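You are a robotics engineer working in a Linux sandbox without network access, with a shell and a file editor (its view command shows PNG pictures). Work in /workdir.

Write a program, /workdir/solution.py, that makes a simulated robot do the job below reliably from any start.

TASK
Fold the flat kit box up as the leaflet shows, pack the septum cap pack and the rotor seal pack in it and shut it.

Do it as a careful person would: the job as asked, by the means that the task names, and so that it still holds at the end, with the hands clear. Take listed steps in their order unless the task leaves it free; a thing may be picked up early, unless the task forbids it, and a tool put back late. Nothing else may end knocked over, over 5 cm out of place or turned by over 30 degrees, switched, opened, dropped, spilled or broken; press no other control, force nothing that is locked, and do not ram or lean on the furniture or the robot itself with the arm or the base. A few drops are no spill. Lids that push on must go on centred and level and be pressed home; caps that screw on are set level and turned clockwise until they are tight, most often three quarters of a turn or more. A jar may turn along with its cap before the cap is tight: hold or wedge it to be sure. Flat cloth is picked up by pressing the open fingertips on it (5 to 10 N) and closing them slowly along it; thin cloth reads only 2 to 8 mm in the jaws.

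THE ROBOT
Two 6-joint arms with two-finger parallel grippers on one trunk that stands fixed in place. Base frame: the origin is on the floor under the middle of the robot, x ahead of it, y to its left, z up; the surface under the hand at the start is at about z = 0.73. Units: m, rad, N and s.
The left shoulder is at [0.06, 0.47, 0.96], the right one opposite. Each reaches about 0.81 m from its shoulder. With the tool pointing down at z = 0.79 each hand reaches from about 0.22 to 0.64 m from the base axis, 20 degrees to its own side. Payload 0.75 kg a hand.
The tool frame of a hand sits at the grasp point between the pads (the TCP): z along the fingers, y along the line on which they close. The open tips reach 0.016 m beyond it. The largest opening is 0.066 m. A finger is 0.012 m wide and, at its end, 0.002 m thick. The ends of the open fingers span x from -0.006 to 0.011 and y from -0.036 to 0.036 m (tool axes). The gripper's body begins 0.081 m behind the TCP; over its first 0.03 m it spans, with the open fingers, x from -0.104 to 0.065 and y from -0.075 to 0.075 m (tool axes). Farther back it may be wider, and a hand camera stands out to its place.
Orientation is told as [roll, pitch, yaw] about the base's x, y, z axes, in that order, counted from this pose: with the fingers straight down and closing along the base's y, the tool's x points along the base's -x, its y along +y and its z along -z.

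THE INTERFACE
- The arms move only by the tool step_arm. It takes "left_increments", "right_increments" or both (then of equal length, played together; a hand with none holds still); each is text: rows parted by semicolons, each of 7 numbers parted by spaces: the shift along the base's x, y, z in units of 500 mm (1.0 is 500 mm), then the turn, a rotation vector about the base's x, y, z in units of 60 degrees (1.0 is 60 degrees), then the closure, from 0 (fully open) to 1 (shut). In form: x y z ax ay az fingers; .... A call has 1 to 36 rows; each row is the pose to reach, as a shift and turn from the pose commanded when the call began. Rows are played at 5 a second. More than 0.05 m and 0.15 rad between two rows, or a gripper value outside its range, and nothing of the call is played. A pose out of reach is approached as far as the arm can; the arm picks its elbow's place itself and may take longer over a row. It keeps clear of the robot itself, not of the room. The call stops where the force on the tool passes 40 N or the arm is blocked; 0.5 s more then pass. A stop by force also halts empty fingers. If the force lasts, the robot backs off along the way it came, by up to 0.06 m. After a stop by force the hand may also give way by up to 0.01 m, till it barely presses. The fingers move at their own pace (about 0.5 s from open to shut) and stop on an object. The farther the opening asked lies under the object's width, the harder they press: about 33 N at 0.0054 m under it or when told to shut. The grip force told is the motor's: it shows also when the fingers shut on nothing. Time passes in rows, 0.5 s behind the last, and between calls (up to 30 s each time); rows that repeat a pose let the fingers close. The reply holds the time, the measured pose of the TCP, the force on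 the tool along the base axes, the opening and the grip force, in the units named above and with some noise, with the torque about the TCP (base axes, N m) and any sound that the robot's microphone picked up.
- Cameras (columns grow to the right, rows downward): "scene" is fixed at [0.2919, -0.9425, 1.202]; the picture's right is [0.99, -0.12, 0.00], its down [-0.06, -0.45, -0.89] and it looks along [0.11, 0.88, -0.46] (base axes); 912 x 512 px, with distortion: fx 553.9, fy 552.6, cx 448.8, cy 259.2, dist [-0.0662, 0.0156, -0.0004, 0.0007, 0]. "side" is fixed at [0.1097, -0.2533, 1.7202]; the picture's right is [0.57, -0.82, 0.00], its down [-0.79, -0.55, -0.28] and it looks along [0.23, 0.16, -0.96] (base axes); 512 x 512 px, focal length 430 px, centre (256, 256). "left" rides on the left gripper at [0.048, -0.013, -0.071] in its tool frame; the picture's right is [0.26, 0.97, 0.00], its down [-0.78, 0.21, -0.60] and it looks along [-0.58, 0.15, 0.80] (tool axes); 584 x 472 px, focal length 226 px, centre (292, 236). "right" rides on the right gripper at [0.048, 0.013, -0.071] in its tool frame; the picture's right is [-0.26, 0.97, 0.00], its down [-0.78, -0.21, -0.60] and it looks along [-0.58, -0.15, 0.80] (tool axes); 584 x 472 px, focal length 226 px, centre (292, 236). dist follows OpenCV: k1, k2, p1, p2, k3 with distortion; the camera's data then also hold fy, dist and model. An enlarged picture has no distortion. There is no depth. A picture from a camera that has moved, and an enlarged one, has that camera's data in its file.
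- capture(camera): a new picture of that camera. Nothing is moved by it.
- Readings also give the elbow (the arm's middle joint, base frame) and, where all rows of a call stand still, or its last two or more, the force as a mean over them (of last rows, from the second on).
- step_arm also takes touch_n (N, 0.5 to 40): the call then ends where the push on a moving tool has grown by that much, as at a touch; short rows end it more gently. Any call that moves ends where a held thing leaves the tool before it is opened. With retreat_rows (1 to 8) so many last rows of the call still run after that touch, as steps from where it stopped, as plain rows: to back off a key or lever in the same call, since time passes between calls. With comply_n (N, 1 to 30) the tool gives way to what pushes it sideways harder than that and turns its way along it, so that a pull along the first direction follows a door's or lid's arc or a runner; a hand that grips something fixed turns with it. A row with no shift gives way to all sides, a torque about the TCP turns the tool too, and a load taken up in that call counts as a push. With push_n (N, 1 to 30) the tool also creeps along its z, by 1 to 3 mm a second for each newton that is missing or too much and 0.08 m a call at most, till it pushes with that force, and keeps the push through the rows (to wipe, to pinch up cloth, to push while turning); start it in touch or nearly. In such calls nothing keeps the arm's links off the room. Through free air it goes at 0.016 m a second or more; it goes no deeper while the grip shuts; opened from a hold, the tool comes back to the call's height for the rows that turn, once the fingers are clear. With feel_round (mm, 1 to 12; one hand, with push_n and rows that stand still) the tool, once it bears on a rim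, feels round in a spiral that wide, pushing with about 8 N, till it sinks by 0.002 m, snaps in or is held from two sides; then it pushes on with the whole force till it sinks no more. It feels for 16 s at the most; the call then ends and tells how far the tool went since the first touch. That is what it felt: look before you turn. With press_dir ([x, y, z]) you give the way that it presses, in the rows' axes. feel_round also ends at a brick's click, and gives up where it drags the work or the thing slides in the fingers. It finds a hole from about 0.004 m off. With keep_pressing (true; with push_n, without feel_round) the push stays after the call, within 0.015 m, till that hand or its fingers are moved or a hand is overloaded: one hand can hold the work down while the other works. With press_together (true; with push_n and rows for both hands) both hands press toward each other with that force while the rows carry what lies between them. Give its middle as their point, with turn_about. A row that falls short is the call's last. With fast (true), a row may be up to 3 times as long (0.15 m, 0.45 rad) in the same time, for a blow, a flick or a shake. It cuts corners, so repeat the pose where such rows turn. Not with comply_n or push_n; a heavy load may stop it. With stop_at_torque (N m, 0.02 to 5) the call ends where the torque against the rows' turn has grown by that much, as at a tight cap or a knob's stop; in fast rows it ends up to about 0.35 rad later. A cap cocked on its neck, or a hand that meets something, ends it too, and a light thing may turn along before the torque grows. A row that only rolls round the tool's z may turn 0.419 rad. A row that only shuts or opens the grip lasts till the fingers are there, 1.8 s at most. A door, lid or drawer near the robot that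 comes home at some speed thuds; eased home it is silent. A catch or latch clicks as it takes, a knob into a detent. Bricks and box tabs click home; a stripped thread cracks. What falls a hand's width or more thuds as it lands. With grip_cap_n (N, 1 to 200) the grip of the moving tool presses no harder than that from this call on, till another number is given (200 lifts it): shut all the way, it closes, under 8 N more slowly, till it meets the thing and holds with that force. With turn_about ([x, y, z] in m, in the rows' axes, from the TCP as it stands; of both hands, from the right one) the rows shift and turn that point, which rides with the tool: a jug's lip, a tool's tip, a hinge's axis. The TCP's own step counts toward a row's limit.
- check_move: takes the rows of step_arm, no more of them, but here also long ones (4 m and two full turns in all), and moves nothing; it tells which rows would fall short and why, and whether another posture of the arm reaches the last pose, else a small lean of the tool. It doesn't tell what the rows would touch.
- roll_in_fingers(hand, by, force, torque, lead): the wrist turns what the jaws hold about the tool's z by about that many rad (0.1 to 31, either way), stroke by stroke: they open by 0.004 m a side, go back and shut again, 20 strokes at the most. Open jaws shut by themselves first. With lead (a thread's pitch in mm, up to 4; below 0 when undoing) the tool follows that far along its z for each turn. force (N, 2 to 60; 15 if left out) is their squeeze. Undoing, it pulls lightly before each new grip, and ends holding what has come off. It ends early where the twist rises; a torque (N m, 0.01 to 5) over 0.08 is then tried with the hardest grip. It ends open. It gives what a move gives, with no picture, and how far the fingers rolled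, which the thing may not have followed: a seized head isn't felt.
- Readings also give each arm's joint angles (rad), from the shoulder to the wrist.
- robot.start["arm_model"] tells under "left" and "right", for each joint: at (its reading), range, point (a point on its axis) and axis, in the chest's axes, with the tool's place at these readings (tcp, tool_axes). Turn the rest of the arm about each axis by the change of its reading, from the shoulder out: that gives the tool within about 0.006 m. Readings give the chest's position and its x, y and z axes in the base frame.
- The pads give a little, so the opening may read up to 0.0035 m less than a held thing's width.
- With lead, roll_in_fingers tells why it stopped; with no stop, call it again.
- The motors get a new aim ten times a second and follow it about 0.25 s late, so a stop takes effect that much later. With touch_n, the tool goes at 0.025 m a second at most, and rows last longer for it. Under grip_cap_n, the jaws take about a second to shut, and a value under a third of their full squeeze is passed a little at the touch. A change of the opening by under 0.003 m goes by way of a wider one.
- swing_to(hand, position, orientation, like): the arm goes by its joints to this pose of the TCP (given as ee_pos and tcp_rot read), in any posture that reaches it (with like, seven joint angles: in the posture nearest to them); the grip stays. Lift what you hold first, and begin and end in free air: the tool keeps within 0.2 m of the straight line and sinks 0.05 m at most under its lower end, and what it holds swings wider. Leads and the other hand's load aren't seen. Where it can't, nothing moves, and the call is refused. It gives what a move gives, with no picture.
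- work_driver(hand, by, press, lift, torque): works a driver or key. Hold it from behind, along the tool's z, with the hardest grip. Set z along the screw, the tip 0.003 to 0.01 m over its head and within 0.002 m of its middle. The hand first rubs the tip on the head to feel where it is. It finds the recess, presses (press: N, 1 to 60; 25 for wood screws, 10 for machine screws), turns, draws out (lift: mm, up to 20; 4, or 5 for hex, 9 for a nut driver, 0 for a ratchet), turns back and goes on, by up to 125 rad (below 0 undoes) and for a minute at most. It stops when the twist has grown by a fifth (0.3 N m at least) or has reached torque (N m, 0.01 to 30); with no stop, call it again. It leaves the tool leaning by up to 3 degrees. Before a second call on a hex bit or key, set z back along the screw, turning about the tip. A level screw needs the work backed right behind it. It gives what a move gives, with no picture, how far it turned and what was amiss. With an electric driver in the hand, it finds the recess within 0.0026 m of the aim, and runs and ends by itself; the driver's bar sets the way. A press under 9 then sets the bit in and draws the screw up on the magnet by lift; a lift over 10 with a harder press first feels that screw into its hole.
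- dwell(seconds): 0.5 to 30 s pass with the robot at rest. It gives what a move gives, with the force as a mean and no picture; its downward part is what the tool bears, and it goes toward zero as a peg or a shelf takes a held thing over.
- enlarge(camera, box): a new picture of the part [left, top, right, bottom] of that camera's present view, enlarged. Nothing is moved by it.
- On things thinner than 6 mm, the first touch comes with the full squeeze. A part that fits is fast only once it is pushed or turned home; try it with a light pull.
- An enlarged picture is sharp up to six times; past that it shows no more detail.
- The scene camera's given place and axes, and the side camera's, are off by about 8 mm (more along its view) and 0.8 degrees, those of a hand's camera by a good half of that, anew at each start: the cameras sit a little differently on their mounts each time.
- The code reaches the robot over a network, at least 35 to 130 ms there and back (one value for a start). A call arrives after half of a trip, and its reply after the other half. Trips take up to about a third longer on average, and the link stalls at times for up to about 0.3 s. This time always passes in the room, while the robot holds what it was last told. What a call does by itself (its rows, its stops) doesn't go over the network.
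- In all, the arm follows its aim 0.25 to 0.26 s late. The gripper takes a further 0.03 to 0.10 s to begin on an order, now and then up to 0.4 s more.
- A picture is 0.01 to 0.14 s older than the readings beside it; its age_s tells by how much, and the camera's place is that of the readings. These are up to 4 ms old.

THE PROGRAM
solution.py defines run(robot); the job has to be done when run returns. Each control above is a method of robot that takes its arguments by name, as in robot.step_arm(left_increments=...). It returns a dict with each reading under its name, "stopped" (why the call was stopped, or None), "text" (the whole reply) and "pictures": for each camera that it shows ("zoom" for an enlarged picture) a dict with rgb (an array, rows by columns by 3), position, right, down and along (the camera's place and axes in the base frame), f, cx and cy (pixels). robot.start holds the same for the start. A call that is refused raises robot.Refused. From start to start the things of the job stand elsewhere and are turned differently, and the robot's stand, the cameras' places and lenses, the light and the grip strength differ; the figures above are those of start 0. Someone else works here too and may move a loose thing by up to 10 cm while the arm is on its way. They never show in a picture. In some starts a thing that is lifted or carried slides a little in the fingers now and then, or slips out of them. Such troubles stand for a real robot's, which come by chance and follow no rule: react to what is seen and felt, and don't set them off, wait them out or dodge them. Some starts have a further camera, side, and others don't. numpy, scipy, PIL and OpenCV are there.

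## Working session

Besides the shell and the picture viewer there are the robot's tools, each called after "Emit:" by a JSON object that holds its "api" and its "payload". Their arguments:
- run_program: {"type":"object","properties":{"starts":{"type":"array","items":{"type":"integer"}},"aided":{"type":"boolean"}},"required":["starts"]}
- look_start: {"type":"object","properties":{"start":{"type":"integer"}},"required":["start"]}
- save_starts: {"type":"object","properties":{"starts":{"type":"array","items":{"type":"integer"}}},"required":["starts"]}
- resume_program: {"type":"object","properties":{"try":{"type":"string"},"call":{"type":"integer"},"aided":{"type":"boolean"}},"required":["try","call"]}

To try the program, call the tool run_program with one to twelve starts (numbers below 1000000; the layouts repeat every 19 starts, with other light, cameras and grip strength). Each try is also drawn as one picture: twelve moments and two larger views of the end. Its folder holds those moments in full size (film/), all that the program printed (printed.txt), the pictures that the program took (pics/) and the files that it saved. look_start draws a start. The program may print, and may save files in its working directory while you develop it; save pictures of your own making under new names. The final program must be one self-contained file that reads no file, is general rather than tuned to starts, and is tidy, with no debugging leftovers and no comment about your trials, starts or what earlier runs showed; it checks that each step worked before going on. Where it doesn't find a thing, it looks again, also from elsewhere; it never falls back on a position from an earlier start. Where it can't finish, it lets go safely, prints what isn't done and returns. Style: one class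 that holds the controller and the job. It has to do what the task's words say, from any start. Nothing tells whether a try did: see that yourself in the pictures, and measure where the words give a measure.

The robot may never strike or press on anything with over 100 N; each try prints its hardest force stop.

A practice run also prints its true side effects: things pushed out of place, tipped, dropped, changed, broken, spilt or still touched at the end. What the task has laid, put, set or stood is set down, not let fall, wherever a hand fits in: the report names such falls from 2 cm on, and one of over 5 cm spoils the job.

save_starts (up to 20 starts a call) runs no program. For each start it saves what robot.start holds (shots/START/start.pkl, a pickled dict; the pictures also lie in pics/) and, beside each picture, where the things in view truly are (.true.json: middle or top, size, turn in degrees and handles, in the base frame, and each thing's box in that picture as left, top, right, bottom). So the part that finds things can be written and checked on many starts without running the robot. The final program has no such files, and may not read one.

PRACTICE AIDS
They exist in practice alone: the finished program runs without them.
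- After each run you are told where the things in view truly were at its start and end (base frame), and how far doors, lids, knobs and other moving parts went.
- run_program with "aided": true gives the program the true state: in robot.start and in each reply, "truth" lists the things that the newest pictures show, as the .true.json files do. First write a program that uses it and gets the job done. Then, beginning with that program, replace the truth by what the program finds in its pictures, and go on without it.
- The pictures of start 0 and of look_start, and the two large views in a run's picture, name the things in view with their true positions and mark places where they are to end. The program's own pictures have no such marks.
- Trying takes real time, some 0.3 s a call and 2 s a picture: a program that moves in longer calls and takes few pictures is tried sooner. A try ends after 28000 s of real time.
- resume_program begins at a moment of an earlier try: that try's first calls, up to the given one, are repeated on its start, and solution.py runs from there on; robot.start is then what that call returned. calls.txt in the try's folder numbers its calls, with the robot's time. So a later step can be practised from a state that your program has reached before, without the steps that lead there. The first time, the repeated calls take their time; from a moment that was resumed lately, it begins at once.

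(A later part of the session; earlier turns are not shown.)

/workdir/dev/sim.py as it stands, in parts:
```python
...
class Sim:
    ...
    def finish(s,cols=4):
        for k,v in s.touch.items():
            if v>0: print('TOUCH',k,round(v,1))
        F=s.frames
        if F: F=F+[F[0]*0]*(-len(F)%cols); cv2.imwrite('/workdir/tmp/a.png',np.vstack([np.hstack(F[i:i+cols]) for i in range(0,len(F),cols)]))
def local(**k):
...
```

Emit:
{"api": "run_program", "payload": {"starts": [106,109,114,115,116,117,118,119,120,121], "aided": false}}

```text
start 106: the program ran to its end; ended at 1099 s after 508 calls; force stops 0; side effects: none; picture: runs/066_start106/film.png
truly, at the start (base frame, m): flat kit box middle [0.357, 0.07, 0.731], turned 164.0 degrees; septum cap pack middle [0.233, 0.299, 0.742], turned -103.0 degrees; flat kit box inside top [0.356, 0.068, 0.733], turned 164.0 degrees; rotor seal pack middle [0.373, 0.338, 0.741], turned 168.0 degrees; flat kit box right back ear middle [0.229, 0.008, 0.731], turned to 0.0 degrees (shut 90.0, open 0.0); flat kit box back wall middle [0.33, -0.022, 0.731], turned to -0.0 degrees (shut 90.0, open 0.0); flat kit box right side middle [0.255, 0.099, 0.731], turned to -0.0 degrees (shut 90.0, open 0.0); flat kit box right lid wing middle [0.213, -0.086, 0.731], turned to 0.0 degrees (shut 90.0, open 0.0); flat kit box lid middle [0.306, -0.109, 0.731], turned to -0.0 degrees (shut 90.0, open 0.0); flat kit box front wall middle [0.383, 0.162, 0.731], turned to -0.0 degrees (shut 90.0, open 0.0); flat kit box right front ear middle [0.282, 0.193, 0.731], turned to -0.0 degrees (shut 90.0, open 0.0); flat kit box left back ear middle [0.432, -0.051, 0.731], turned to 0.0 degrees (shut 90.0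, open 0.0); flat kit box left side middle [0.458, 0.041, 0.731], turned to -0.0 degrees (shut 90.0, open 0.0); flat kit box wall top middle [0.391, 0.188, 0.731], turned to -0.0 degrees (shut 90.0, open 0.0); flat kit box left lid wing middle [0.396, -0.138, 0.731], turned to 0.0 degrees (shut 90.0, open 0.0); flat kit box inner wall middle [0.398, 0.214, 0.731], turned to 0.0 degrees (shut 90.0, open 0.0)
truly, at the end (base frame, m): flat kit box middle [0.386, 0.038, 0.731], turned 176.0 degrees; septum cap pack middle [0.427, 0.036, 0.745], turned -91.0 degrees; rotor seal pack middle [0.354, 0.045, 0.744], turned 88.0 degrees; flat kit box wall top middle [0.391, 0.106, 0.78], turned to 87.3 degrees (shut 90.0, open 0.0); flat kit box right front ear middle [0.338, 0.11, 0.756], turned to 89.6 degrees (shut 90.0, open 0.0); flat kit box front wall middle [0.391, 0.109, 0.756], turned to 89.4 degrees (shut 90.0, open 0.0); flat kit box lid flap middle [0.39, 0.098, 0.761], turned to 87.3 degrees (shut 90.0, open 0.0); flat kit box inner wall middle [0.39, 0.102, 0.756], turned to 91.8 degrees (shut 90.0, open 0.0); flat kit box left front ear middle [0.443, 0.102, 0.756], turned to 89.6 degrees (shut 90.0, open 0.0); flat kit box lid middle [0.386, 0.031, 0.78], turned to 92.3 degrees (shut 90.0, open 0.0); flat kit box right lid wing middle [0.309, 0.039, 0.762], turned to 90.4 degrees (shut 90.0, open 0.0); flat kit box right side middle [0.305, 0.043, 0.756], turned to 89.5 degrees (shut 90.0, open 0.0); flat kit box back wall middle [0.381, -0.035, 0.756], turned to 87.3 degrees (shut 90.0, open 0.0); flat kit box right back ear middle [0.327, -0.027, 0.756], turned to 89.4 degrees (shut 90.0, open 0.0); flat kit box left back ear middle [0.436, -0.034, 0.756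], turned to 89.4 degrees (shut 90.0, open 0.0); flat kit box left lid wing middle [0.461, 0.029, 0.762], turned to 95.2 degrees (shut 90.0, open 0.0)
truly, parts that move: flat kit box right back ear turns from 90 (shut) to 0 (open) degrees: 0 at the start, -77.5 to 161.9 on the way, 89.4 at the end; flat kit box back wall turns from 90 (shut) to 0 (open) degrees: -0 at the start, -0.8 to 90.6 on the way, 87.3 at the end; flat kit box right side turns from 90 (shut) to 0 (open) degrees: -0 at the start, -0 to 160.7 on the way, 89.5 at the end; flat kit box right lid wing turns from 90 (shut) to 0 (open) degrees: 0 at the start, 0 to 172 on the way, 90.4 at the end; flat kit box lid turns from 90 (shut) to 0 (open) degrees: -0 at the start, -0.3 to 92.5 on the way, 92.3 at the end; flat kit box front wall turns from 90 (shut) to 0 (open) degrees: -0 at the start, -0.3 to 90.6 on the way, 89.4 at the end; flat kit box right front ear turns from 90 (shut) to 0 (open) degrees: -0 at the start, -77.6 to 169.7 on the way, 89.6 at the end; flat kit box left back ear turns from 90 (shut) to 0 (open) degrees: 0 at the start, -78.9 to 171.7 on the way, 89.4 at the end
The box is folded, packed and shut.

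start 109: the program ran to its end; ended at 1033 s after 474 calls; force stops 0; side effects: none; picture: runs/066_start109/film.png
truly, at the start (base frame, m): flat kit box middle [0.41, -0.068, 0.731], turned -149.0 degrees; septum cap pack middle [0.336, 0.181, 0.742], turned -97.0 degrees; flat kit box inside top [0.411, -0.069, 0.733], turned -149.0 degrees; rotor seal pack middle [0.566, 0.088, 0.741], turned 160.0 degrees; flat kit box right side middle [0.32, -0.122, 0.731], turned to -0.0 degrees (shut 90.0, open 0.0); flat kit box right back ear middle [0.37, -0.204, 0.731], turned to 0.0 degrees (shut 90.0, open 0.0); flat kit box right front ear middle [0.27, -0.039, 0.731], turned to -0.0 degrees (shut 90.0, open 0.0); flat kit box inner wall middle [0.333, 0.061, 0.731], turned to 0.0 degrees (shut 90.0, open 0.0); flat kit box back wall middle [0.46, -0.149, 0.731], turned to -0.0 degrees (shut 90.0, open 0.0); flat kit box wall top middle [0.347, 0.038, 0.731], turned to -0.0 degrees (shut 90.0, open 0.0); flat kit box right lid wing middle [0.427, -0.279, 0.731], turned to 0.0 degrees (shut 90.0, open 0.0); flat kit box front wall middle [0.361, 0.014, 0.731], turned to -0.0 degrees (shut 90.0, open 0.0); flat kit box left front ear middle [0.45, 0.07, 0.731], turned to -0.0 degrees (shut 90.0, open 0.0); flat kit box lid middle [0.507, -0.227, 0.731], turned to -0.0 degrees (shut 90.0, open 0.0); flat kit box left side middle [0.501, -0.013, 0.731], turned to -0.0 degrees (shut 90.0, open 0.0); flat kit box left back ear middle [0.55, -0.094, 0.731], turned to 0.0 degrees (shut 90.0, open 0.0)
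truly, at the end (base frame, m): flat kit box middle [0.396, 0.05, 0.731], turned 179.0 degrees; septum cap pack middle [0.426, 0.049, 0.745], turned 90.0 degrees; flat kit box inside top [0.396, 0.048, 0.733], turned 179.0 degrees; rotor seal pack middle [0.364, 0.053, 0.744], turned 89.0 degrees; flat kit box wall top middle [0.397, 0.118, 0.78], turned to 89.2 degrees (shut 90.0, open 0.0); flat kit box right front ear middle [0.345, 0.119, 0.756], turned to 89.6 degrees (shut 90.0, open 0.0); flat kit box front wall middle [0.397, 0.121, 0.756], turned to 89.4 degrees (shut 90.0, open 0.0); flat kit box inner wall middle [0.397, 0.114, 0.756], turned to 90.0 degrees (shut 90.0, open 0.0); flat kit box lid flap middle [0.397, 0.11, 0.754], turned to 85.5 degrees (shut 90.0, open 0.0); flat kit box left front ear middle [0.45, 0.117, 0.756], turned to 89.6 degrees (shut 90.0, open 0.0); flat kit box right side middle [0.315, 0.051, 0.756], turned to 89.6 degrees (shut 90.0, open 0.0); flat kit box lid middle [0.396, 0.043, 0.777], turned to 94.3 degrees (shut 90.0, open 0.0); flat kit box right lid wing middle [0.319, 0.046, 0.758], turned to 88.7 degrees (shut 90.0, open 0.0); flat kit box back wall middle [0.396, -0.023, 0.756], turned to 88.3 degrees (shut 90.0, open 0.0); flat kit box left lid wing middle [0.472, 0.044, 0.758], turned to 95.4 degrees (shut 90.0, open 0.0); flat kit box left side middle [0.478, 0.049, 0.756], turned to 89.6 degrees (shut 90.0, open 0.0)
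truly, parts that move: flat kit box right side turns from 90 (shut) to 0 (open) degrees: -0 at the start, -0 to 160.9 on the way, 89.6 at the end; flat kit box right back ear turns from 90 (shut) to 0 (open) degrees: 0 at the start, -78.1 to 170.4 on the way, 89.7 at the end; flat kit box right front ear turns from 90 (shut) to 0 (open) degrees: -0 at the start, -78.1 to 170.3 on the way, 89.6 at the end; flat kit box inner wall turns from 90 (shut) to 0 (open) degrees: 0 at the start, 0 to 133.6 on the way, 90 at the end; flat kit box back wall turns from 90 (shut) to 0 (open) degrees: -0 at the start, -1 to 90.5 on the way, 88.3 at the end; flat kit box wall top turns from 90 (shut) to 0 (open) degrees: -0 at the start, -0.7 to 91.1 on the way, 89.2 at the end; flat kit box right lid wing turns from 90 (shut) to 0 (open) degrees: 0 at the start, 0 to 172 on the way, 88.7 at the end; flat kit box front wall turns from 90 (shut) to 0 (open) degrees: -0 at the start, -0.2 to 90.6 on the way, 89.4 at the end
The box is folded, packed and shut.

start 114: the program ran to its end; ended at 1071 s after 500 calls; force stops 1, the hardest at 40 N; side effects: none; picture: runs/066_start114/film.png
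truly, at the start (base frame, m): flat kit box middle [0.369, -0.204, 0.731], turned 166.0 degrees; septum cap pack middle [0.296, 0.16, 0.742], turned -82.0 degrees; flat kit box inside top [0.368, -0.206, 0.733], turned 166.0 degrees; rotor seal pack middle [0.469, 0.042, 0.741], turned -121.0 degrees; flat kit box back wall middle [0.345, -0.297, 0.731], turned to -0.0 degrees (shut 90.0, open 0.0); flat kit box left back ear middle [0.448, -0.322, 0.731], turned to 0.0 degrees (shut 90.0, open 0.0); flat kit box right back ear middle [0.243, -0.271, 0.731], turned to 0.0 degrees (shut 90.0, open 0.0); flat kit box lid middle [0.323, -0.385, 0.731], turned to -0.0 degrees (shut 90.0, open 0.0); flat kit box left side middle [0.471, -0.23, 0.731], turned to -0.0 degrees (shut 90.0, open 0.0); flat kit box right side middle [0.266, -0.179, 0.731], turned to -0.0 degrees (shut 90.0, open 0.0); flat kit box left lid wing middle [0.415, -0.411, 0.731], turned to 0.0 degrees (shut 90.0, open 0.0); flat kit box right lid wing middle [0.23, -0.365, 0.731], turned to 0.0 degrees (shut 90.0, open 0.0); flat kit box front wall middle [0.392, -0.111, 0.731], turned to -0.0 degrees (shut 90.0, open 0.0); flat kit box inner wall middle [0.405, -0.059, 0.731], turned to 0.0 degrees (shut 90.0, open 0.0); flat kit box wall top middle [0.399, -0.085, 0.731], turned to -0.0 degrees (shut 90.0, open 0.0); flat kit box left front ear middle [0.495, -0.136, 0.731], turned to -0.0 degrees (shut 90.0, open 0.0)
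truly, at the end (base frame, m): flat kit box middle [0.389, 0.051, 0.731], turned -180.0 degrees; septum cap pack middle [0.421, 0.05, 0.745], turned 90.0 degrees; flat kit box inside top [0.389, 0.049, 0.733], turned -180.0 degrees; rotor seal pack middle [0.356, 0.054, 0.744], turned 90.0 degrees; flat kit box wall top middle [0.389, 0.119, 0.78], turned to 87.6 degrees (shut 90.0, open 0.0); flat kit box right front ear middle [0.336, 0.119, 0.756], turned to 89.6 degrees (shut 90.0, open 0.0); flat kit box front wall middle [0.389, 0.123, 0.756], turned to 89.4 degrees (shut 90.0, open 0.0); flat kit box inner wall middle [0.389, 0.116, 0.756], turned to 91.5 degrees (shut 90.0, open 0.0); flat kit box lid flap middle [0.389, 0.111, 0.753], turned to 84.4 degrees (shut 90.0, open 0.0); flat kit box left front ear middle [0.441, 0.12, 0.756], turned to 89.6 degrees (shut 90.0, open 0.0); flat kit box right side middle [0.308, 0.05, 0.756], turned to 89.7 degrees (shut 90.0, open 0.0); flat kit box lid middle [0.389, 0.044, 0.776], turned to 95.3 degrees (shut 90.0, open 0.0); flat kit box right lid wing middle [0.312, 0.045, 0.758], turned to 89.8 degrees (shut 90.0, open 0.0); flat kit box right back ear middle [0.335, -0.018, 0.756], turned to 89.8 degrees (shut 90.0, open 0.0); flat kit box back wall middle [0.39, -0.022, 0.756], turned to 87.6 degrees (shut 90.0, open 0.0); flat kit box left lid wing middle [0.465, 0.046, 0.758], turned to 94.7 degrees (shut 90.0, open 0.0)
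truly, parts that move: flat kit box back wall turns from 90 (shut) to 0 (open) degrees: -0 at the start, -0.6 to 90.6 on the way, 87.6 at the end; flat kit box left back ear turns from 90 (shut) to 0 (open) degrees: 0 at the start, -78.9 to 170 on the way, 89.4 at the end; flat kit box right back ear turns from 90 (shut) to 0 (open) degrees: 0 at the start, -77.7 to 166.3 on the way, 89.8 at the end; flat kit box lid turns from 90 (shut) to 0 (open) degrees: -0 at the start, -0.3 to 95.3 on the way, 95.3 at the end; flat kit box left side turns from 90 (shut) to 0 (open) degrees: -0 at the start, -0 to 161.6 on the way, 89.7 at the end; flat kit box right side turns from 90 (shut) to 0 (open) degrees: -0 at the start, -0 to 160.9 on the way, 89.7 at the end; flat kit box left lid wing turns from 90 (shut) to 0 (open) degrees: 0 at the start, 0 to 172 on the way, 94.7 at the end; flat kit box right lid wing turns from 90 (shut) to 0 (open) degrees: 0 at the start, 0 to 171.9 on the way, 89.8 at the end
Interrupted: stopped in row 12 (right hand): the force on the tool passed its limit at 40 N (the readings are from after the stop); the commanded pose is now the measured one
The box is folded, packed and shut.

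start 115: the program ran to its end; ended at 1113 s after 533 calls; force stops 0; side effects: none; picture: runs/066_start115/film.png
truly, at the start (base frame, m): flat kit box middle [0.268, -0.072, 0.731], turned -156.0 degrees; septum cap pack middle [0.282, 0.207, 0.742], turned -74.0 degrees; flat kit box inside top [0.269, -0.073, 0.733], turned -156.0 degrees; rotor seal pack middle [0.413, 0.157, 0.741], turned -144.0 degrees; flat kit box left side middle [0.365, -0.03, 0.731], turned to -0.0 degrees (shut 90.0, open 0.0); flat kit box left back ear middle [0.403, -0.117, 0.731], turned to 0.0 degrees (shut 90.0, open 0.0); flat kit box back wall middle [0.307, -0.16, 0.731], turned to -0.0 degrees (shut 90.0, open 0.0); flat kit box left front ear middle [0.326, 0.06, 0.731], turned to -0.0 degrees (shut 90.0, open 0.0); flat kit box front wall middle [0.23, 0.016, 0.731], turned to -0.0 degrees (shut 90.0, open 0.0); flat kit box left lid wing middle [0.431, -0.207, 0.731], turned to 0.0 degrees (shut 90.0, open 0.0); flat kit box lid middle [0.343, -0.243, 0.731], turned to 0.0 degrees (shut 90.0, open 0.0); flat kit box right side middle [0.172, -0.114, 0.731], turned to 0.0 degrees (shut 90.0, open 0.0); flat kit box wall top middle [0.219, 0.041, 0.731], turned to -0.0 degrees (shut 90.0, open 0.0); flat kit box right back ear middle [0.21, -0.201, 0.731], turned to 0.0 degrees (shut 90.0, open 0.0); flat kit box inner wall middle [0.208, 0.066, 0.731], turned to 0.0 degrees (shut 90.0, open 0.0); flat kit box right lid wing middle [0.257, -0.283, 0.731], turned to 0.0 degrees (shut 90.0, open 0.0)
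truly, at the end (base frame, m): flat kit box middle [0.388, 0.042, 0.731], turned 179.0 degrees; septum cap pack middle [0.421, 0.04, 0.745], turned -93.0 degrees; flat kit box inside top [0.388, 0.04, 0.733], turned 179.0 degrees; rotor seal pack middle [0.354, 0.042, 0.744], turned -91.0 degrees; flat kit box wall top middle [0.39, 0.11, 0.78], turned to 88.9 degrees (shut 90.0, open 0.0); flat kit box front wall middle [0.39, 0.114, 0.756], turned to 89.4 degrees (shut 90.0, open 0.0); flat kit box inner wall middle [0.389, 0.106, 0.756], turned to 90.2 degrees (shut 90.0, open 0.0); flat kit box lid flap middle [0.389, 0.102, 0.756], turned to 85.6 degrees (shut 90.0, open 0.0); flat kit box left front ear middle [0.442, 0.109, 0.756], turned to 89.6 degrees (shut 90.0, open 0.0); leaflet middle [0.61, -0.239, 0.863], turned -103.0 degrees; flat kit box lid middle [0.388, 0.035, 0.778], turned to 94.1 degrees (shut 90.0, open 0.0); flat kit box right side middle [0.307, 0.043, 0.756], turned to 89.6 degrees (shut 90.0, open 0.0); flat kit box right lid wing middle [0.311, 0.038, 0.759], turned to 89.4 degrees (shut 90.0, open 0.0); flat kit box right back ear middle [0.333, -0.026, 0.756], turned to 89.4 degrees (shut 90.0, open 0.0); flat kit box back wall middle [0.387, -0.031, 0.756], turned to 87.5 degrees (shut 90.0, open 0.0); flat kit box left lid wing middle [0.464, 0.036, 0.759], turned to 95.0 degrees (shut 90.0, open 0.0)
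truly, parts that move: flat kit box left side turns from 90 (shut) to 0 (open) degrees: -0 at the start, -0 to 161.5 on the way, 89.7 at the end; flat kit box left back ear turns from 90 (shut) to 0 (open) degrees: 0 at the start, -78.9 to 170.9 on the way, 89.4 at the end; flat kit box back wall turns from 90 (shut) to 0 (open) degrees: -0 at the start, -1 to 90.5 on the way, 87.5 at the end; flat kit box left front ear turns from 90 (shut) to 0 (open) degrees: -0 at the start, -78.9 to 172 on the way, 89.6 at the end; flat kit box front wall turns from 90 (shut) to 0 (open) degrees: -0 at the start, -0.2 to 90.7 on the way, 89.4 at the end; flat kit box left lid wing turns from 90 (shut) to 0 (open) degrees: 0 at the start, 0 to 172 on the way, 95 at the end; flat kit box lid turns from 90 (shut) to 0 (open) degrees: 0 at the start, -0.2 to 94.1 on the way, 94.1 at the end; flat kit box right side turns from 90 (shut) to 0 (open) degrees: 0 at the start, 0 to 160.7 on the way, 89.6 at the end
The box is folded, packed and shut.

start 116: the program ran to its end; ended at 1076 s after 497 calls; force stops 1, the hardest at 40 N; side effects: none; picture: runs/066_start116/film.png
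truly, at the start (base frame, m): flat kit box middle [0.344, -0.124, 0.731], turned -174.0 degrees; septum cap pack middle [0.287, 0.228, 0.742], turned -24.0 degrees; flat kit box inside top [0.344, -0.126, 0.733], turned -174.0 degrees; rotor seal pack middle [0.401, 0.102, 0.741], turned 4.0 degrees; flat kit box inner wall middle [0.328, 0.025, 0.731], turned to 0.0 degrees (shut 90.0, open 0.0); flat kit box wall top middle [0.331, -0.002, 0.731], turned to -0.0 degrees (shut 90.0, open 0.0); flat kit box front wall middle [0.334, -0.029, 0.731], turned to -0.0 degrees (shut 90.0, open 0.0); flat kit box left front ear middle [0.439, -0.017, 0.731], turned to -0.0 degrees (shut 90.0, open 0.0); flat kit box back wall middle [0.353, -0.22, 0.731], turned to -0.0 degrees (shut 90.0, open 0.0); flat kit box right side middle [0.239, -0.135, 0.731], turned to -0.0 degrees (shut 90.0, open 0.0); flat kit box right front ear middle [0.229, -0.038, 0.731], turned to -0.0 degrees (shut 90.0, open 0.0); flat kit box right back ear middle [0.248, -0.23, 0.731], turned to 0.0 degrees (shut 90.0, open 0.0); flat kit box left side middle [0.449, -0.114, 0.731], turned to -0.0 degrees (shut 90.0, open 0.0); flat kit box left back ear middle [0.458, -0.208, 0.731], turned to 0.0 degrees (shut 90.0, open 0.0); flat kit box lid middle [0.363, -0.31, 0.731], turned to 0.0 degrees (shut 90.0, open 0.0); flat kit box right lid wing middle [0.268, -0.322, 0.731], turned to 0.0 degrees (shut 90.0, open 0.0)
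truly, at the end (base frame, m): flat kit box middle [0.383, 0.056, 0.731], turned 180.0 degrees; septum cap pack middle [0.421, 0.051, 0.745], turned 85.0 degrees; flat kit box inside top [0.382, 0.054, 0.733], turned 180.0 degrees; rotor seal pack middle [0.35, 0.057, 0.744], turned -90.0 degrees; flat kit box wall top middle [0.383, 0.124, 0.78], turned to 89.4 degrees (shut 90.0, open 0.0); flat kit box right front ear middle [0.33, 0.125, 0.756], turned to 89.6 degrees (shut 90.0, open 0.0); flat kit box front wall middle [0.383, 0.128, 0.756], turned to 89.4 degrees (shut 90.0, open 0.0); flat kit box inner wall middle [0.383, 0.121, 0.756], turned to 89.8 degrees (shut 90.0, open 0.0); flat kit box lid flap middle [0.383, 0.116, 0.754], turned to 85.7 degrees (shut 90.0, open 0.0); flat kit box left front ear middle [0.435, 0.124, 0.756], turned to 89.6 degrees (shut 90.0, open 0.0); flat kit box lid middle [0.382, 0.05, 0.777], turned to 94.1 degrees (shut 90.0, open 0.0); flat kit box right side middle [0.301, 0.056, 0.756], turned to 89.6 degrees (shut 90.0, open 0.0); flat kit box right lid wing middle [0.306, 0.052, 0.758], turned to 90.5 degrees (shut 90.0, open 0.0); flat kit box right back ear middle [0.327, -0.012, 0.756], turned to 89.5 degrees (shut 90.0, open 0.0); leaflet middle [0.646, -0.232, 0.863], turned -81.0 degrees; flat kit box back wall middle [0.382, -0.016, 0.756], turned to 88.4 degrees (shut 90.0, open 0.0)
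truly, parts that move: flat kit box inner wall turns from 90 (shut) to 0 (open) degrees: 0 at the start, 0 to 129 on the way, 89.8 at the end; flat kit box wall top turns from 90 (shut) to 0 (open) degrees: -0 at the start, -0.2 to 91.6 on the way, 89.4 at the end; flat kit box front wall turns from 90 (shut) to 0 (open) degrees: -0 at the start, -0.3 to 90.7 on the way, 89.4 at the end; flat kit box left front ear turns from 90 (shut) to 0 (open) degrees: -0 at the start, -78.9 to 168.4 on the way, 89.6 at the end; flat kit box back wall turns from 90 (shut) to 0 (open) degrees: -0 at the start, -0.9 to 90.5 on the way, 88.4 at the end; flat kit box right side turns from 90 (shut) to 0 (open) degrees: -0 at the start, -0 to 160.5 on the way, 89.6 at the end; flat kit box right front ear turns from 90 (shut) to 0 (open) degrees: -0 at the start, -77.1 to 169.6 on the way, 89.6 at the end; flat kit box right back ear turns from 90 (shut) to 0 (open) degrees: 0 at the start, -77 to 168.5 on the way, 89.5 at the end
Interrupted: stopped in row 13 (left hand): the force on the tool passed its limit at 40 N (the readings are from after the stop); the commanded pose is now the measured one
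The box is folded, packed and shut.

start 117: the program ran to its end; ended at 1112 s after 523 calls; force stops 4, the hardest at 47 N; side effects: none; picture: runs/066_start117/film.png
truly, at the start (base frame, m): flat kit box middle [0.435, -0.11, 0.731], turned -158.0 degrees; septum cap pack middle [0.421, 0.172, 0.742], turned -133.0 degrees; flat kit box inside top [0.436, -0.111, 0.733], turned -158.0 degrees; rotor seal pack middle [0.609, 0.12, 0.741], turned -55.0 degrees; flat kit box right side middle [0.338, -0.15, 0.731], turned to -0.0 degrees (shut 90.0, open 0.0); flat kit box back wall middle [0.472, -0.199, 0.731], turned to -0.0 degrees (shut 90.0, open 0.0); flat kit box right back ear middle [0.374, -0.238, 0.731], turned to 0.0 degrees (shut 90.0, open 0.0); flat kit box front wall middle [0.399, -0.021, 0.731], turned to -0.0 degrees (shut 90.0, open 0.0); flat kit box right front ear middle [0.301, -0.059, 0.731], turned to -0.0 degrees (shut 90.0, open 0.0); flat kit box wall top middle [0.389, 0.004, 0.731], turned to -0.0 degrees (shut 90.0, open 0.0); flat kit box left side middle [0.533, -0.07, 0.731], turned to -0.0 degrees (shut 90.0, open 0.0); flat kit box inner wall middle [0.379, 0.029, 0.731], turned to 0.0 degrees (shut 90.0, open 0.0); flat kit box left back ear middle [0.569, -0.158, 0.731], turned to 0.0 degrees (shut 90.0, open 0.0); flat kit box lid middle [0.506, -0.282, 0.731], turned to -0.0 degrees (shut 90.0, open 0.0); flat kit box right lid wing middle [0.419, -0.321, 0.731], turned to 0.0 degrees (shut 90.0, open 0.0); flat kit box left front ear middle [0.497, 0.02, 0.731], turned to -0.0 degrees (shut 90.0, open 0.0)
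truly, at the end (base frame, m): flat kit box middle [0.403, 0.046, 0.731], turned 177.0 degrees; septum cap pack middle [0.435, 0.042, 0.745], turned -94.0 degrees; flat kit box inside top [0.403, 0.045, 0.733], turned 177.0 degrees; rotor seal pack middle [0.374, 0.05, 0.744], turned -93.0 degrees; flat kit box wall top middle [0.407, 0.115, 0.78], turned to 89.5 degrees (shut 90.0, open 0.0); flat kit box right front ear middle [0.355, 0.118, 0.756], turned to 89.6 degrees (shut 90.0, open 0.0); flat kit box front wall middle [0.407, 0.118, 0.756], turned to 89.4 degrees (shut 90.0, open 0.0); flat kit box inner wall middle [0.407, 0.111, 0.756], turned to 89.7 degrees (shut 90.0, open 0.0); flat kit box lid flap middle [0.407, 0.106, 0.759], turned to 86.8 degrees (shut 90.0, open 0.0); flat kit box left front ear middle [0.46, 0.112, 0.756], turned to 89.6 degrees (shut 90.0, open 0.0); flat kit box right lid wing middle [0.326, 0.047, 0.761], turned to 90.5 degrees (shut 90.0, open 0.0); flat kit box right side middle [0.322, 0.051, 0.756], turned to 89.6 degrees (shut 90.0, open 0.0); flat kit box lid middle [0.403, 0.039, 0.779], turned to 92.8 degrees (shut 90.0, open 0.0); flat kit box back wall middle [0.399, -0.026, 0.756], turned to 87.4 degrees (shut 90.0, open 0.0); flat kit box right back ear middle [0.345, -0.019, 0.756], turned to 89.4 degrees (shut 90.0, open 0.0); flat kit box left lid wing middle [0.48, 0.038, 0.761], turned to 90.4 degrees (shut 90.0, open 0.0)
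truly, parts that move: flat kit box right side turns from 90 (shut) to 0 (open) degrees: -0 at the start, -0 to 161.2 on the way, 89.6 at the end; flat kit box back wall turns from 90 (shut) to 0 (open) degrees: -0 at the start, -1 to 90.5 on the way, 87.4 at the end; flat kit box right back ear turns from 90 (shut) to 0 (open) degrees: 0 at the start, -78.9 to 167.3 on the way, 89.4 at the end; flat kit box front wall turns from 90 (shut) to 0 (open) degrees: -0 at the start, -0.1 to 90.7 on the way, 89.4 at the end; flat kit box right front ear turns from 90 (shut) to 0 (open) degrees: -0 at the start, -78.9 to 168.7 on the way, 89.6 at the end; flat kit box wall top turns from 90 (shut) to 0 (open) degrees: -0 at the start, -1.9 to 91.6 on the way, 89.5 at the end; flat kit box left side turns from 90 (shut) to 0 (open) degrees: -0 at the start, -0 to 162.2 on the way, 89.7 at the end; flat kit box inner wall turns from 90 (shut) to 0 (open) degrees: 0 at the start, 0 to 132.2 on the way, 89.7 at the end
Interrupted: stopped in row 1 (right hand): the force on the tool passed its limit at 47 N (the readings are from after the stop); the commanded pose is now the measured one
Interrupted: stopped in row 11 (left hand): the force on the tool passed its limit at 40 N (the readings are from after the stop); the commanded pose is now the measured one
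Interrupted: stopped in row 2 (right hand): the force on the tool passed its limit at 42 N (the readings are from after the stop); the commanded pose is now the measured one
Interrupted: stopped in row 2 (right hand): the force on the tool passed its limit at 40 N (the readings are from after the stop); the commanded pose is now the measured one
The box is folded, packed and shut.

start 118: the program ran to its end; ended at 1083 s after 493 calls; force stops 0; side effects: none; picture: runs/066_start118/film.png
truly, at the start (base frame, m): flat kit box middle [0.373, -0.092, 0.731], turned -164.0 degrees; septum cap pack middle [0.349, 0.176, 0.742], turned -64.0 degrees; flat kit box inside top [0.374, -0.093, 0.733], turned -164.0 degrees; rotor seal pack middle [0.469, 0.15, 0.741], turned 113.0 degrees; flat kit box right side middle [0.272, -0.121, 0.731], turned to -0.0 degrees (shut 90.0, open 0.0); flat kit box right front ear middle [0.245, -0.027, 0.731], turned to -0.0 degrees (shut 90.0, open 0.0); flat kit box inner wall middle [0.331, 0.053, 0.731], turned to 0.0 degrees (shut 90.0, open 0.0); flat kit box right back ear middle [0.298, -0.212, 0.731], turned to 0.0 degrees (shut 90.0, open 0.0); flat kit box front wall middle [0.346, 0.0, 0.731], turned to -0.0 degrees (shut 90.0, open 0.0); flat kit box wall top middle [0.339, 0.027, 0.731], turned to -0.0 degrees (shut 90.0, open 0.0); flat kit box back wall middle [0.4, -0.184, 0.731], turned to -0.0 degrees (shut 90.0, open 0.0); flat kit box left front ear middle [0.447, 0.031, 0.731], turned to -0.0 degrees (shut 90.0, open 0.0); flat kit box left side middle [0.475, -0.062, 0.731], turned to -0.0 degrees (shut 90.0, open 0.0); flat kit box right lid wing middle [0.335, -0.3, 0.731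], turned to 0.0 degrees (shut 90.0, open 0.0); flat kit box lid middle [0.425, -0.27, 0.731], turned to 0.0 degrees (shut 90.0, open 0.0); flat kit box left back ear middle [0.501, -0.154, 0.731], turned to 0.0 degrees (shut 90.0, open 0.0)
truly, at the end (base frame, m): flat kit box middle [0.397, 0.046, 0.731], turned 178.0 degrees; septum cap pack middle [0.43, 0.044, 0.745], turned -95.0 degrees; rotor seal pack middle [0.364, 0.053, 0.744], turned 88.0 degrees; flat kit box wall top middle [0.4, 0.115, 0.779], turned to 91.2 degrees (shut 90.0, open 0.0); flat kit box right front ear middle [0.347, 0.116, 0.756], turned to 89.6 degrees (shut 90.0, open 0.0); flat kit box front wall middle [0.4, 0.118, 0.756], turned to 89.4 degrees (shut 90.0, open 0.0); flat kit box inner wall middle [0.399, 0.111, 0.756], turned to 88.0 degrees (shut 90.0, open 0.0); flat kit box lid flap middle [0.399, 0.106, 0.755], turned to 85.1 degrees (shut 90.0, open 0.0); flat kit box left front ear middle [0.452, 0.113, 0.756], turned to 89.6 degrees (shut 90.0, open 0.0); flat kit box right side middle [0.316, 0.049, 0.756], turned to 89.6 degrees (shut 90.0, open 0.0); flat kit box lid middle [0.397, 0.039, 0.777], turned to 94.6 degrees (shut 90.0, open 0.0); flat kit box right lid wing middle [0.32, 0.044, 0.759], turned to 90.6 degrees (shut 90.0, open 0.0); flat kit box right back ear middle [0.341, -0.021, 0.756], turned to 89.4 degrees (shut 90.0, open 0.0); flat kit box back wall middle [0.395, -0.026, 0.756], turned to 87.5 degrees (shut 90.0, open 0.0); flat kit box left lid wing middle [0.473, 0.039, 0.759], turned to 95.0 degrees (shut 90.0, open 0.0); flat kit box left side middle [0.479, 0.044, 0.756], turned to 89.6 degrees (shut 90.0, open 0.0)
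truly, parts that move: flat kit box right side turns from 90 (shut) to 0 (open) degrees: -0 at the start, -0 to 160.6 on the way, 89.6 at the end; flat kit box right front ear turns from 90 (shut) to 0 (open) degrees: -0 at the start, -76.9 to 170 on the way, 89.6 at the end; flat kit box inner wall turns from 90 (shut) to 0 (open) degrees: 0 at the start, 0 to 108 on the way, 88 at the end; flat kit box right back ear turns from 90 (shut) to 0 (open) degrees: 0 at the start, -76.8 to 168 on the way, 89.4 at the end; flat kit box front wall turns from 90 (shut) to 0 (open) degrees: -0 at the start, -0.3 to 90.8 on the way, 89.4 at the end; flat kit box wall top turns from 90 (shut) to 0 (open) degrees: -0 at the start, -0.2 to 92 on the way, 91.2 at the end; flat kit box back wall turns from 90 (shut) to 0 (open) degrees: -0 at the start, -0.9 to 90.5 on the way, 87.5 at the end; flat kit box left front ear turns from 90 (shut) to 0 (open) degrees: -0 at the start, -78.9 to 171.9 on the way, 89.6 at the end
The box is folded, packed and shut.

start 119: the program ran to its end; ended at 1050 s after 505 calls; force stops 0; side effects: none; picture: runs/066_start119/film.png
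truly, at the start (base frame, m): flat kit box middle [0.384, -0.14, 0.731], turned -175.0 degrees; septum cap pack middle [0.327, 0.1, 0.742], turned 64.0 degrees; flat kit box inside top [0.384, -0.141, 0.733], turned -175.0 degrees; rotor seal pack middle [0.436, 0.144, 0.741], turned 30.0 degrees; flat kit box back wall middle [0.393, -0.235, 0.731], turned to -0.0 degrees (shut 90.0, open 0.0); flat kit box inner wall middle [0.37, 0.01, 0.731], turned to 0.0 degrees (shut 90.0, open 0.0); flat kit box right side middle [0.279, -0.149, 0.731], turned to -0.0 degrees (shut 90.0, open 0.0); flat kit box right back ear middle [0.288, -0.244, 0.731], turned to 0.0 degrees (shut 90.0, open 0.0); flat kit box wall top middle [0.373, -0.017, 0.731], turned to -0.0 degrees (shut 90.0, open 0.0); flat kit box left side middle [0.489, -0.13, 0.731], turned to -0.0 degrees (shut 90.0, open 0.0); flat kit box left back ear middle [0.498, -0.225, 0.731], turned to 0.0 degrees (shut 90.0, open 0.0); flat kit box front wall middle [0.375, -0.044, 0.731], turned to -0.0 degrees (shut 90.0, open 0.0); flat kit box lid middle [0.402, -0.325, 0.731], turned to -0.0 degrees (shut 90.0, open 0.0); flat kit box left front ear middle [0.48, -0.033, 0.731], turned to -0.0 degrees (shut 90.0, open 0.0); flat kit box right front ear middle [0.27, -0.052, 0.731], turned to -0.0 degrees (shut 90.0, open 0.0); flat kit box right lid wing middle [0.307, -0.337, 0.731], turned to 0.0 degrees (shut 90.0, open 0.0)
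truly, at the end (base frame, m): flat kit box middle [0.402, 0.046, 0.731], turned 176.0 degrees; septum cap pack middle [0.439, 0.043, 0.745], turned -97.0 degrees; flat kit box inside top [0.401, 0.044, 0.733], turned 176.0 degrees; rotor seal pack middle [0.371, 0.051, 0.744], turned -94.0 degrees; flat kit box wall top middle [0.406, 0.114, 0.78], turned to 90.2 degrees (shut 90.0, open 0.0); flat kit box right front ear middle [0.354, 0.117, 0.756], turned to 89.6 degrees (shut 90.0, open 0.0); flat kit box front wall middle [0.406, 0.117, 0.756], turned to 89.4 degrees (shut 90.0, open 0.0); flat kit box inner wall middle [0.406, 0.11, 0.756], turned to 88.9 degrees (shut 90.0, open 0.0); flat kit box lid flap middle [0.406, 0.106, 0.759], turned to 86.6 degrees (shut 90.0, open 0.0); flat kit box left front ear middle [0.458, 0.11, 0.755], turned to 89.6 degrees (shut 90.0, open 0.0); flat kit box right side middle [0.32, 0.051, 0.756], turned to 89.5 degrees (shut 90.0, open 0.0); flat kit box right lid wing middle [0.324, 0.047, 0.761], turned to 89.9 degrees (shut 90.0, open 0.0); flat kit box lid middle [0.401, 0.039, 0.779], turned to 93.0 degrees (shut 90.0, open 0.0); flat kit box back wall middle [0.397, -0.027, 0.756], turned to 87.4 degrees (shut 90.0, open 0.0); flat kit box left lid wing middle [0.476, 0.036, 0.761], turned to 95.7 degrees (shut 90.0, open 0.0); flat kit box left side middle [0.483, 0.04, 0.756], turned to 90.3 degrees (shut 90.0, open 0.0)
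truly, parts that move: flat kit box back wall turns from 90 (shut) to 0 (open) degrees: -0 at the start, -1.1 to 90.5 on the way, 87.4 at the end; flat kit box inner wall turns from 90 (shut) to 0 (open) degrees: 0 at the start, 0 to 130.4 on the way, 88.9 at the end; flat kit box right side turns from 90 (shut) to 0 (open) degrees: -0 at the start, -0 to 161.3 on the way, 89.5 at the end; flat kit box right back ear turns from 90 (shut) to 0 (open) degrees: 0 at the start, -78.9 to 171 on the way, 89.4 at the end; flat kit box wall top turns from 90 (shut) to 0 (open) degrees: -0 at the start, -0.1 to 92.5 on the way, 90.2 at the end; flat kit box left side turns from 90 (shut) to 0 (open) degrees: -0 at the start, -0 to 161.8 on the way, 90.3 at the end; flat kit box left back ear turns from 90 (shut) to 0 (open) degrees: 0 at the start, -78.9 to 172 on the way, 89.7 at the end; flat kit box front wall turns from 90 (shut) to 0 (open) degrees: -0 at the start, -0.2 to 90.6 on the way, 89.4 at the end
The box is folded, packed and shut.

start 120: the program ran to its end; ended at 1124 s after 541 calls; force stops 2, the hardest at 48 N; side effects: none; picture: runs/066_start120/film.png
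truly, at the start (base frame, m): flat kit box middle [0.45, -0.219, 0.731], turned -172.0 degrees; septum cap pack middle [0.371, 0.101, 0.742], turned 8.0 degrees; flat kit box inside top [0.45, -0.221, 0.733], turned -172.0 degrees; rotor seal pack middle [0.567, 0.024, 0.741], turned 174.0 degrees; flat kit box inner wall middle [0.429, -0.07, 0.731], turned to 0.0 degrees (shut 90.0, open 0.0); flat kit box wall top middle [0.432, -0.097, 0.731], turned to -0.0 degrees (shut 90.0, open 0.0); flat kit box right side middle [0.345, -0.234, 0.731], turned to -0.0 degrees (shut 90.0, open 0.0); flat kit box right front ear middle [0.332, -0.137, 0.731], turned to -0.0 degrees (shut 90.0, open 0.0); flat kit box front wall middle [0.436, -0.124, 0.731], turned to -0.0 degrees (shut 90.0, open 0.0); flat kit box right back ear middle [0.359, -0.328, 0.731], turned to 0.0 degrees (shut 90.0, open 0.0); flat kit box back wall middle [0.463, -0.314, 0.731], turned to -0.0 degrees (shut 90.0, open 0.0); flat kit box left front ear middle [0.541, -0.108, 0.731], turned to -0.0 degrees (shut 90.0, open 0.0); flat kit box right lid wing middle [0.382, -0.42, 0.731], turned to 0.0 degrees (shut 90.0, open 0.0); flat kit box left side middle [0.554, -0.204, 0.731], turned to -0.0 degrees (shut 90.0, open 0.0); flat kit box lid middle [0.476, -0.404, 0.731], turned to -0.0 degrees (shut 90.0, open 0.0); flat kit box left back ear middle [0.567, -0.299, 0.731], turned to 0.0 degrees (shut 90.0, open 0.0)
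truly, at the end (base frame, m): flat kit box middle [0.392, 0.038, 0.731], turned 178.0 degrees; septum cap pack middle [0.425, 0.036, 0.745], turned 90.0 degrees; flat kit box inside top [0.392, 0.036, 0.733], turned 178.0 degrees; rotor seal pack middle [0.362, 0.039, 0.744], turned 87.0 degrees; flat kit box wall top middle [0.395, 0.106, 0.78], turned to 87.5 degrees (shut 90.0, open 0.0); flat kit box right front ear middle [0.343, 0.108, 0.756], turned to 89.6 degrees (shut 90.0, open 0.0); flat kit box front wall middle [0.395, 0.11, 0.756], turned to 89.4 degrees (shut 90.0, open 0.0); flat kit box inner wall middle [0.395, 0.103, 0.756], turned to 91.6 degrees (shut 90.0, open 0.0); flat kit box lid flap middle [0.395, 0.098, 0.756], turned to 85.5 degrees (shut 90.0, open 0.0); flat kit box left front ear middle [0.447, 0.104, 0.756], turned to 89.6 degrees (shut 90.0, open 0.0); flat kit box lid middle [0.392, 0.031, 0.777], turned to 94.2 degrees (shut 90.0, open 0.0); flat kit box right side middle [0.31, 0.041, 0.756], turned to 89.7 degrees (shut 90.0, open 0.0); flat kit box right lid wing middle [0.315, 0.037, 0.759], turned to 90.2 degrees (shut 90.0, open 0.0); flat kit box back wall middle [0.389, -0.035, 0.756], turned to 87.5 degrees (shut 90.0, open 0.0); flat kit box right back ear middle [0.335, -0.028, 0.756], turned to 90.0 degrees (shut 90.0, open 0.0); flat kit box left back ear middle [0.444, -0.033, 0.756], turned to 89.6 degrees (shut 90.0, open 0.0)
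truly, parts that move: flat kit box inner wall turns from 90 (shut) to 0 (open) degrees: 0 at the start, 0 to 124.3 on the way, 91.6 at the end; flat kit box wall top turns from 90 (shut) to 0 (open) degrees: -0 at the start, -0.1 to 89.5 on the way, 87.5 at the end; flat kit box right side turns from 90 (shut) to 0 (open) degrees: -0 at the start, -0 to 161.3 on the way, 89.7 at the end; flat kit box right front ear turns from 90 (shut) to 0 (open) degrees: -0 at the start, -78.8 to 169.3 on the way, 89.6 at the end; flat kit box front wall turns from 90 (shut) to 0 (open) degrees: -0 at the start, -0.3 to 91.2 on the way, 89.4 at the end; flat kit box right back ear turns from 90 (shut) to 0 (open) degrees: 0 at the start, -78.8 to 172 on the way, 90 at the end; flat kit box back wall turns from 90 (shut) to 0 (open) degrees: -0 at the start, -0.7 to 90.6 on the way, 87.5 at the end; flat kit box left front ear turns from 90 (shut) to 0 (open) degrees: -0 at the start, -78.9 to 172 on the way, 89.6 at the end
Interrupted: stopped in row 2 (right hand): the force on the tool passed its limit at 48 N (the readings are from after the stop); the commanded pose is now the measured one
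Interrupted: stopped in row 2 (right hand): the force on the tool passed its limit at 46 N (the readings are from after the stop); the commanded pose is now the measured one
The box is folded, packed and shut.

start 121: the program ran to its end; ended at 1024 s after 479 calls; force stops 1, the hardest at 46 N; side effects: none; picture: runs/066_start121/film.png
truly, at the start (base frame, m): flat kit box middle [0.314, -0.146, 0.731], turned 153.0 degrees; septum cap pack middle [0.339, 0.104, 0.742], turned 122.0 degrees; flat kit box inside top [0.313, -0.147, 0.733], turned 153.0 degrees; rotor seal pack middle [0.528, 0.025, 0.741], turned 5.0 degrees; flat kit box inner wall middle [0.382, -0.012, 0.731], turned to -0.0 degrees (shut 90.0, open 0.0); flat kit box wall top middle [0.37, -0.036, 0.731], turned to -0.0 degrees (shut 90.0, open 0.0); flat kit box right front ear middle [0.264, -0.011, 0.731], turned to -0.0 degrees (shut 90.0, open 0.0); flat kit box front wall middle [0.357, -0.06, 0.731], turned to -0.0 degrees (shut 90.0, open 0.0); flat kit box back wall middle [0.271, -0.231, 0.731], turned to -0.0 degrees (shut 90.0, open 0.0); flat kit box left side middle [0.408, -0.194, 0.731], turned to -0.0 degrees (shut 90.0, open 0.0); flat kit box right side middle [0.22, -0.098, 0.731], turned to -0.0 degrees (shut 90.0, open 0.0); flat kit box left back ear middle [0.365, -0.278, 0.731], turned to 0.0 degrees (shut 90.0, open 0.0); flat kit box right back ear middle [0.177, -0.183, 0.731], turned to 0.0 degrees (shut 90.0, open 0.0); flat kit box left front ear middle [0.452, -0.107, 0.731], turned to -0.0 degrees (shut 90.0, open 0.0); flat kit box lid middle [0.23, -0.312, 0.731], turned to -0.0 degrees (shut 90.0, open 0.0); flat kit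 box left lid wing middle [0.313, -0.358, 0.731], turned to 0.0 degrees (shut 90.0, open 0.0)
truly, at the end (base frame, m): flat kit box middle [0.399, 0.046, 0.731], turned 178.0 degrees; septum cap pack middle [0.428, 0.044, 0.745], turned -93.0 degrees; flat kit box inside top [0.399, 0.044, 0.733], turned 178.0 degrees; rotor seal pack middle [0.367, 0.047, 0.744], turned -92.0 degrees; flat kit box wall top middle [0.401, 0.114, 0.78], turned to 88.6 degrees (shut 90.0, open 0.0); flat kit box right front ear middle [0.349, 0.116, 0.756], turned to 89.6 degrees (shut 90.0, open 0.0); flat kit box front wall middle [0.401, 0.118, 0.756], turned to 89.4 degrees (shut 90.0, open 0.0); flat kit box inner wall middle [0.401, 0.111, 0.756], turned to 90.5 degrees (shut 90.0, open 0.0); flat kit box lid flap middle [0.401, 0.107, 0.753], turned to 86.8 degrees (shut 90.0, open 0.0); flat kit box left front ear middle [0.453, 0.113, 0.756], turned to 89.6 degrees (shut 90.0, open 0.0); flat kit box right side middle [0.317, 0.048, 0.756], turned to 89.5 degrees (shut 90.0, open 0.0); flat kit box lid middle [0.399, 0.041, 0.776], turned to 93.3 degrees (shut 90.0, open 0.0); flat kit box right back ear middle [0.342, -0.021, 0.756], turned to 89.5 degrees (shut 90.0, open 0.0); flat kit box back wall middle [0.397, -0.026, 0.756], turned to 89.5 degrees (shut 90.0, open 0.0); flat kit box left lid wing middle [0.474, 0.04, 0.758], turned to 95.0 degrees (shut 90.0, open 0.0); flat kit box left side middle [0.481, 0.043, 0.756], turned to 89.7 degrees (shut 90.0, open 0.0)
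truly, parts that move: flat kit box inner wall turns from 90 (shut) to 0 (open) degrees: -0 at the start, -0 to 132.9 on the way, 90.5 at the end; flat kit box wall top turns from 90 (shut) to 0 (open) degrees: -0 at the start, -0.6 to 90.5 on the way, 88.6 at the end; flat kit box right front ear turns from 90 (shut) to 0 (open) degrees: -0 at the start, -78.7 to 170.5 on the way, 89.6 at the end; flat kit box front wall turns from 90 (shut) to 0 (open) degrees: -0 at the start, -0.3 to 90.7 on the way, 89.4 at the end; flat kit box back wall turns from 90 (shut) to 0 (open) degrees: -0 at the start, -0.8 to 90.5 on the way, 89.5 at the end; flat kit box left side turns from 90 (shut) to 0 (open) degrees: -0 at the start, -0 to 161.4 on the way, 89.7 at the end; flat kit box right side turns from 90 (shut) to 0 (open) degrees: -0 at the start, -0 to 161.1 on the way, 89.5 at the end; flat kit box left back ear turns from 90 (shut) to 0 (open) degrees: 0 at the start, -78.9 to 172 on the way, 92.1 at the end
Interrupted: stopped in row 1 (right hand): the force on the tool passed its limit at 46 N (the readings are from after the stop); the commanded pose is now the measured one
The box is folded, packed and shut.
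```

View /workdir/runs/066_start106/film.png

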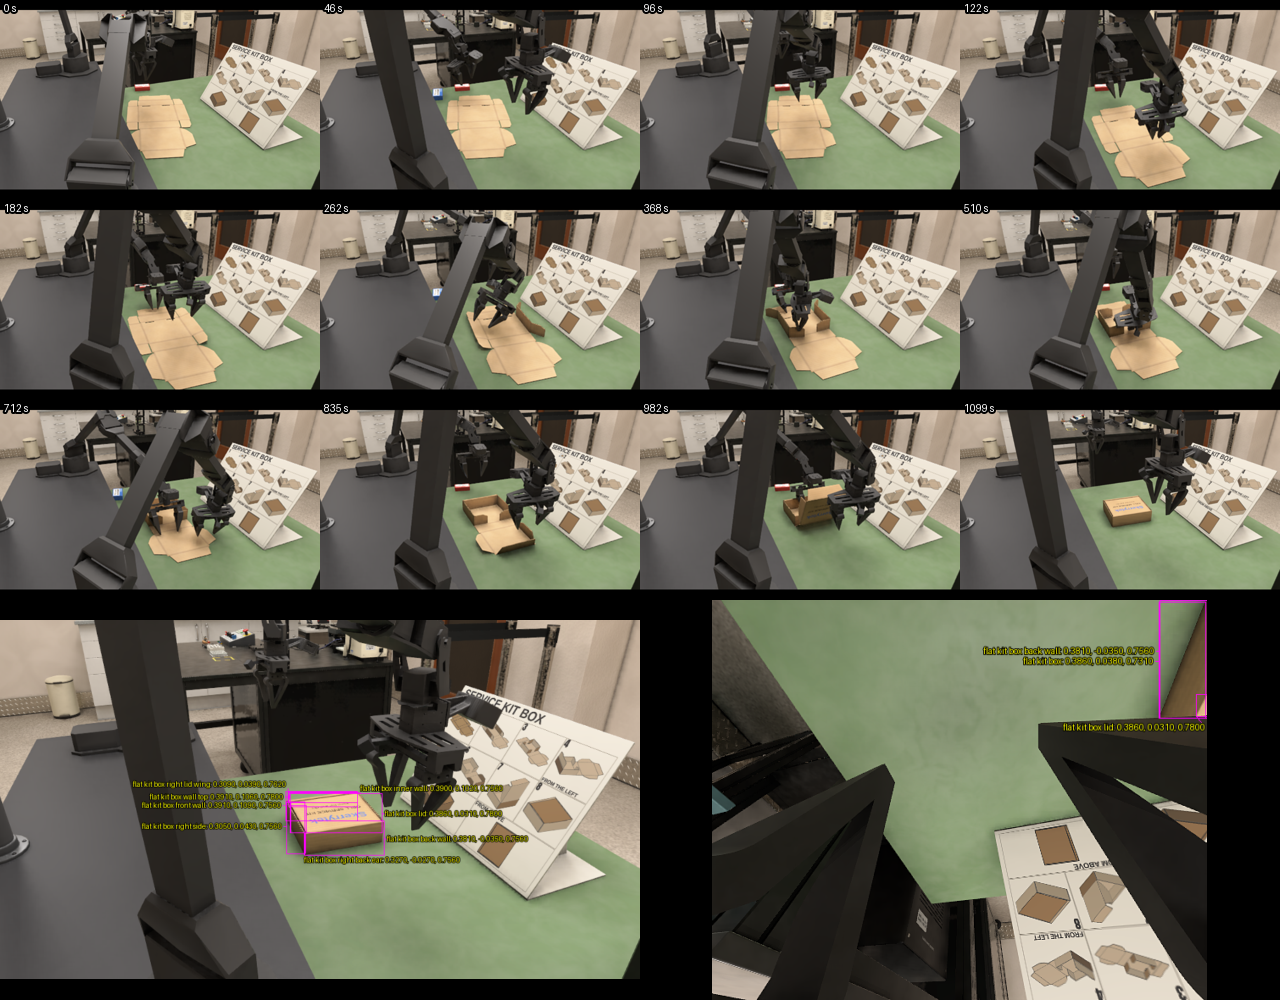

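```bash
cd /workdir; ls runs/066_start106/film runs/066_start106; ls runs/066_start106/pics | wc -l; du -sh runs; df -h /workdir | tail -1; cp solution.py old/solution_066.py
```

```text
runs/066_start106:
calls.txt
film
film.png
pics
printed.txt
solution.py

runs/066_start106/film:
00_0s.png
01_46s.png
02_96s.png
03_122s.png
04_182s.png
05_262s.png
06_368s.png
07_510s.png
08_712s.png
09_835s.png
10_982s.png
11_1099s.png
300
5.8G	runs
/dev/vda        252G  7.3G   74G   9% /
```

```bash
cd /workdir; cat > dev/ends.py <<'E'
import glob,sys,cv2,numpy as np,json
ims=[]
for d in sorted(glob.glob(f'/workdir/runs/{sys.argv[1]}_start*')):
    z=sorted(glob.glob(d+'/film/*.png'))[-1]; im=cv2.imread(z)
    hsv=cv2.cvtColor(im,cv2.COLOR_BGR2HSV); g=((hsv[...,0]>30)&(hsv[...,0]<70)&(hsv[...,1]>40)).astype('u1')
    g=cv2.morphologyEx(g,cv2.MORPH_OPEN,np.ones((5,5))); n,l,st,c=cv2.connectedComponentsWithStats(g)
    near=cv2.dilate((l==1+st[1:,4].argmax()).astype('u1'),np.ones((41,41)))
    m=((hsv[...,0]>8)&(hsv[...,0]<22)&(hsv[...,1]>75)&(hsv[...,2]>70)&(near>0)).astype('u1'); m=cv2.morphologyEx(m,cv2.MORPH_CLOSE,np.ones((5,5)))
    n,l,st,c=cv2.connectedComponentsWithStats(m); x,y=c[1+st[1:,4].argmax()].astype(int)
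    x=np.clip(x,100,im.shape[1]-100); y=np.clip(y,75,im.shape[0]-75)
    t=cv2.resize(im[y-75:y+75,x-100:x+100],None,fx=1.4,fy=1.4,interpolation=cv2.INTER_CUBIC); cv2.putText(t,d.split('start')[1],(4,18),0,.6,(0,255,255),2); ims.append(t)
ims+=[0*ims[0]]*(-len(ims)%4)
cv2.imwrite('/workdir/tmp/a.png',np.vstack([np.hstack(ims[i:i+4]) for i in range(0,len(ims),4)]))
E
python dev/ends.py 066
```

```text
(no output)
```

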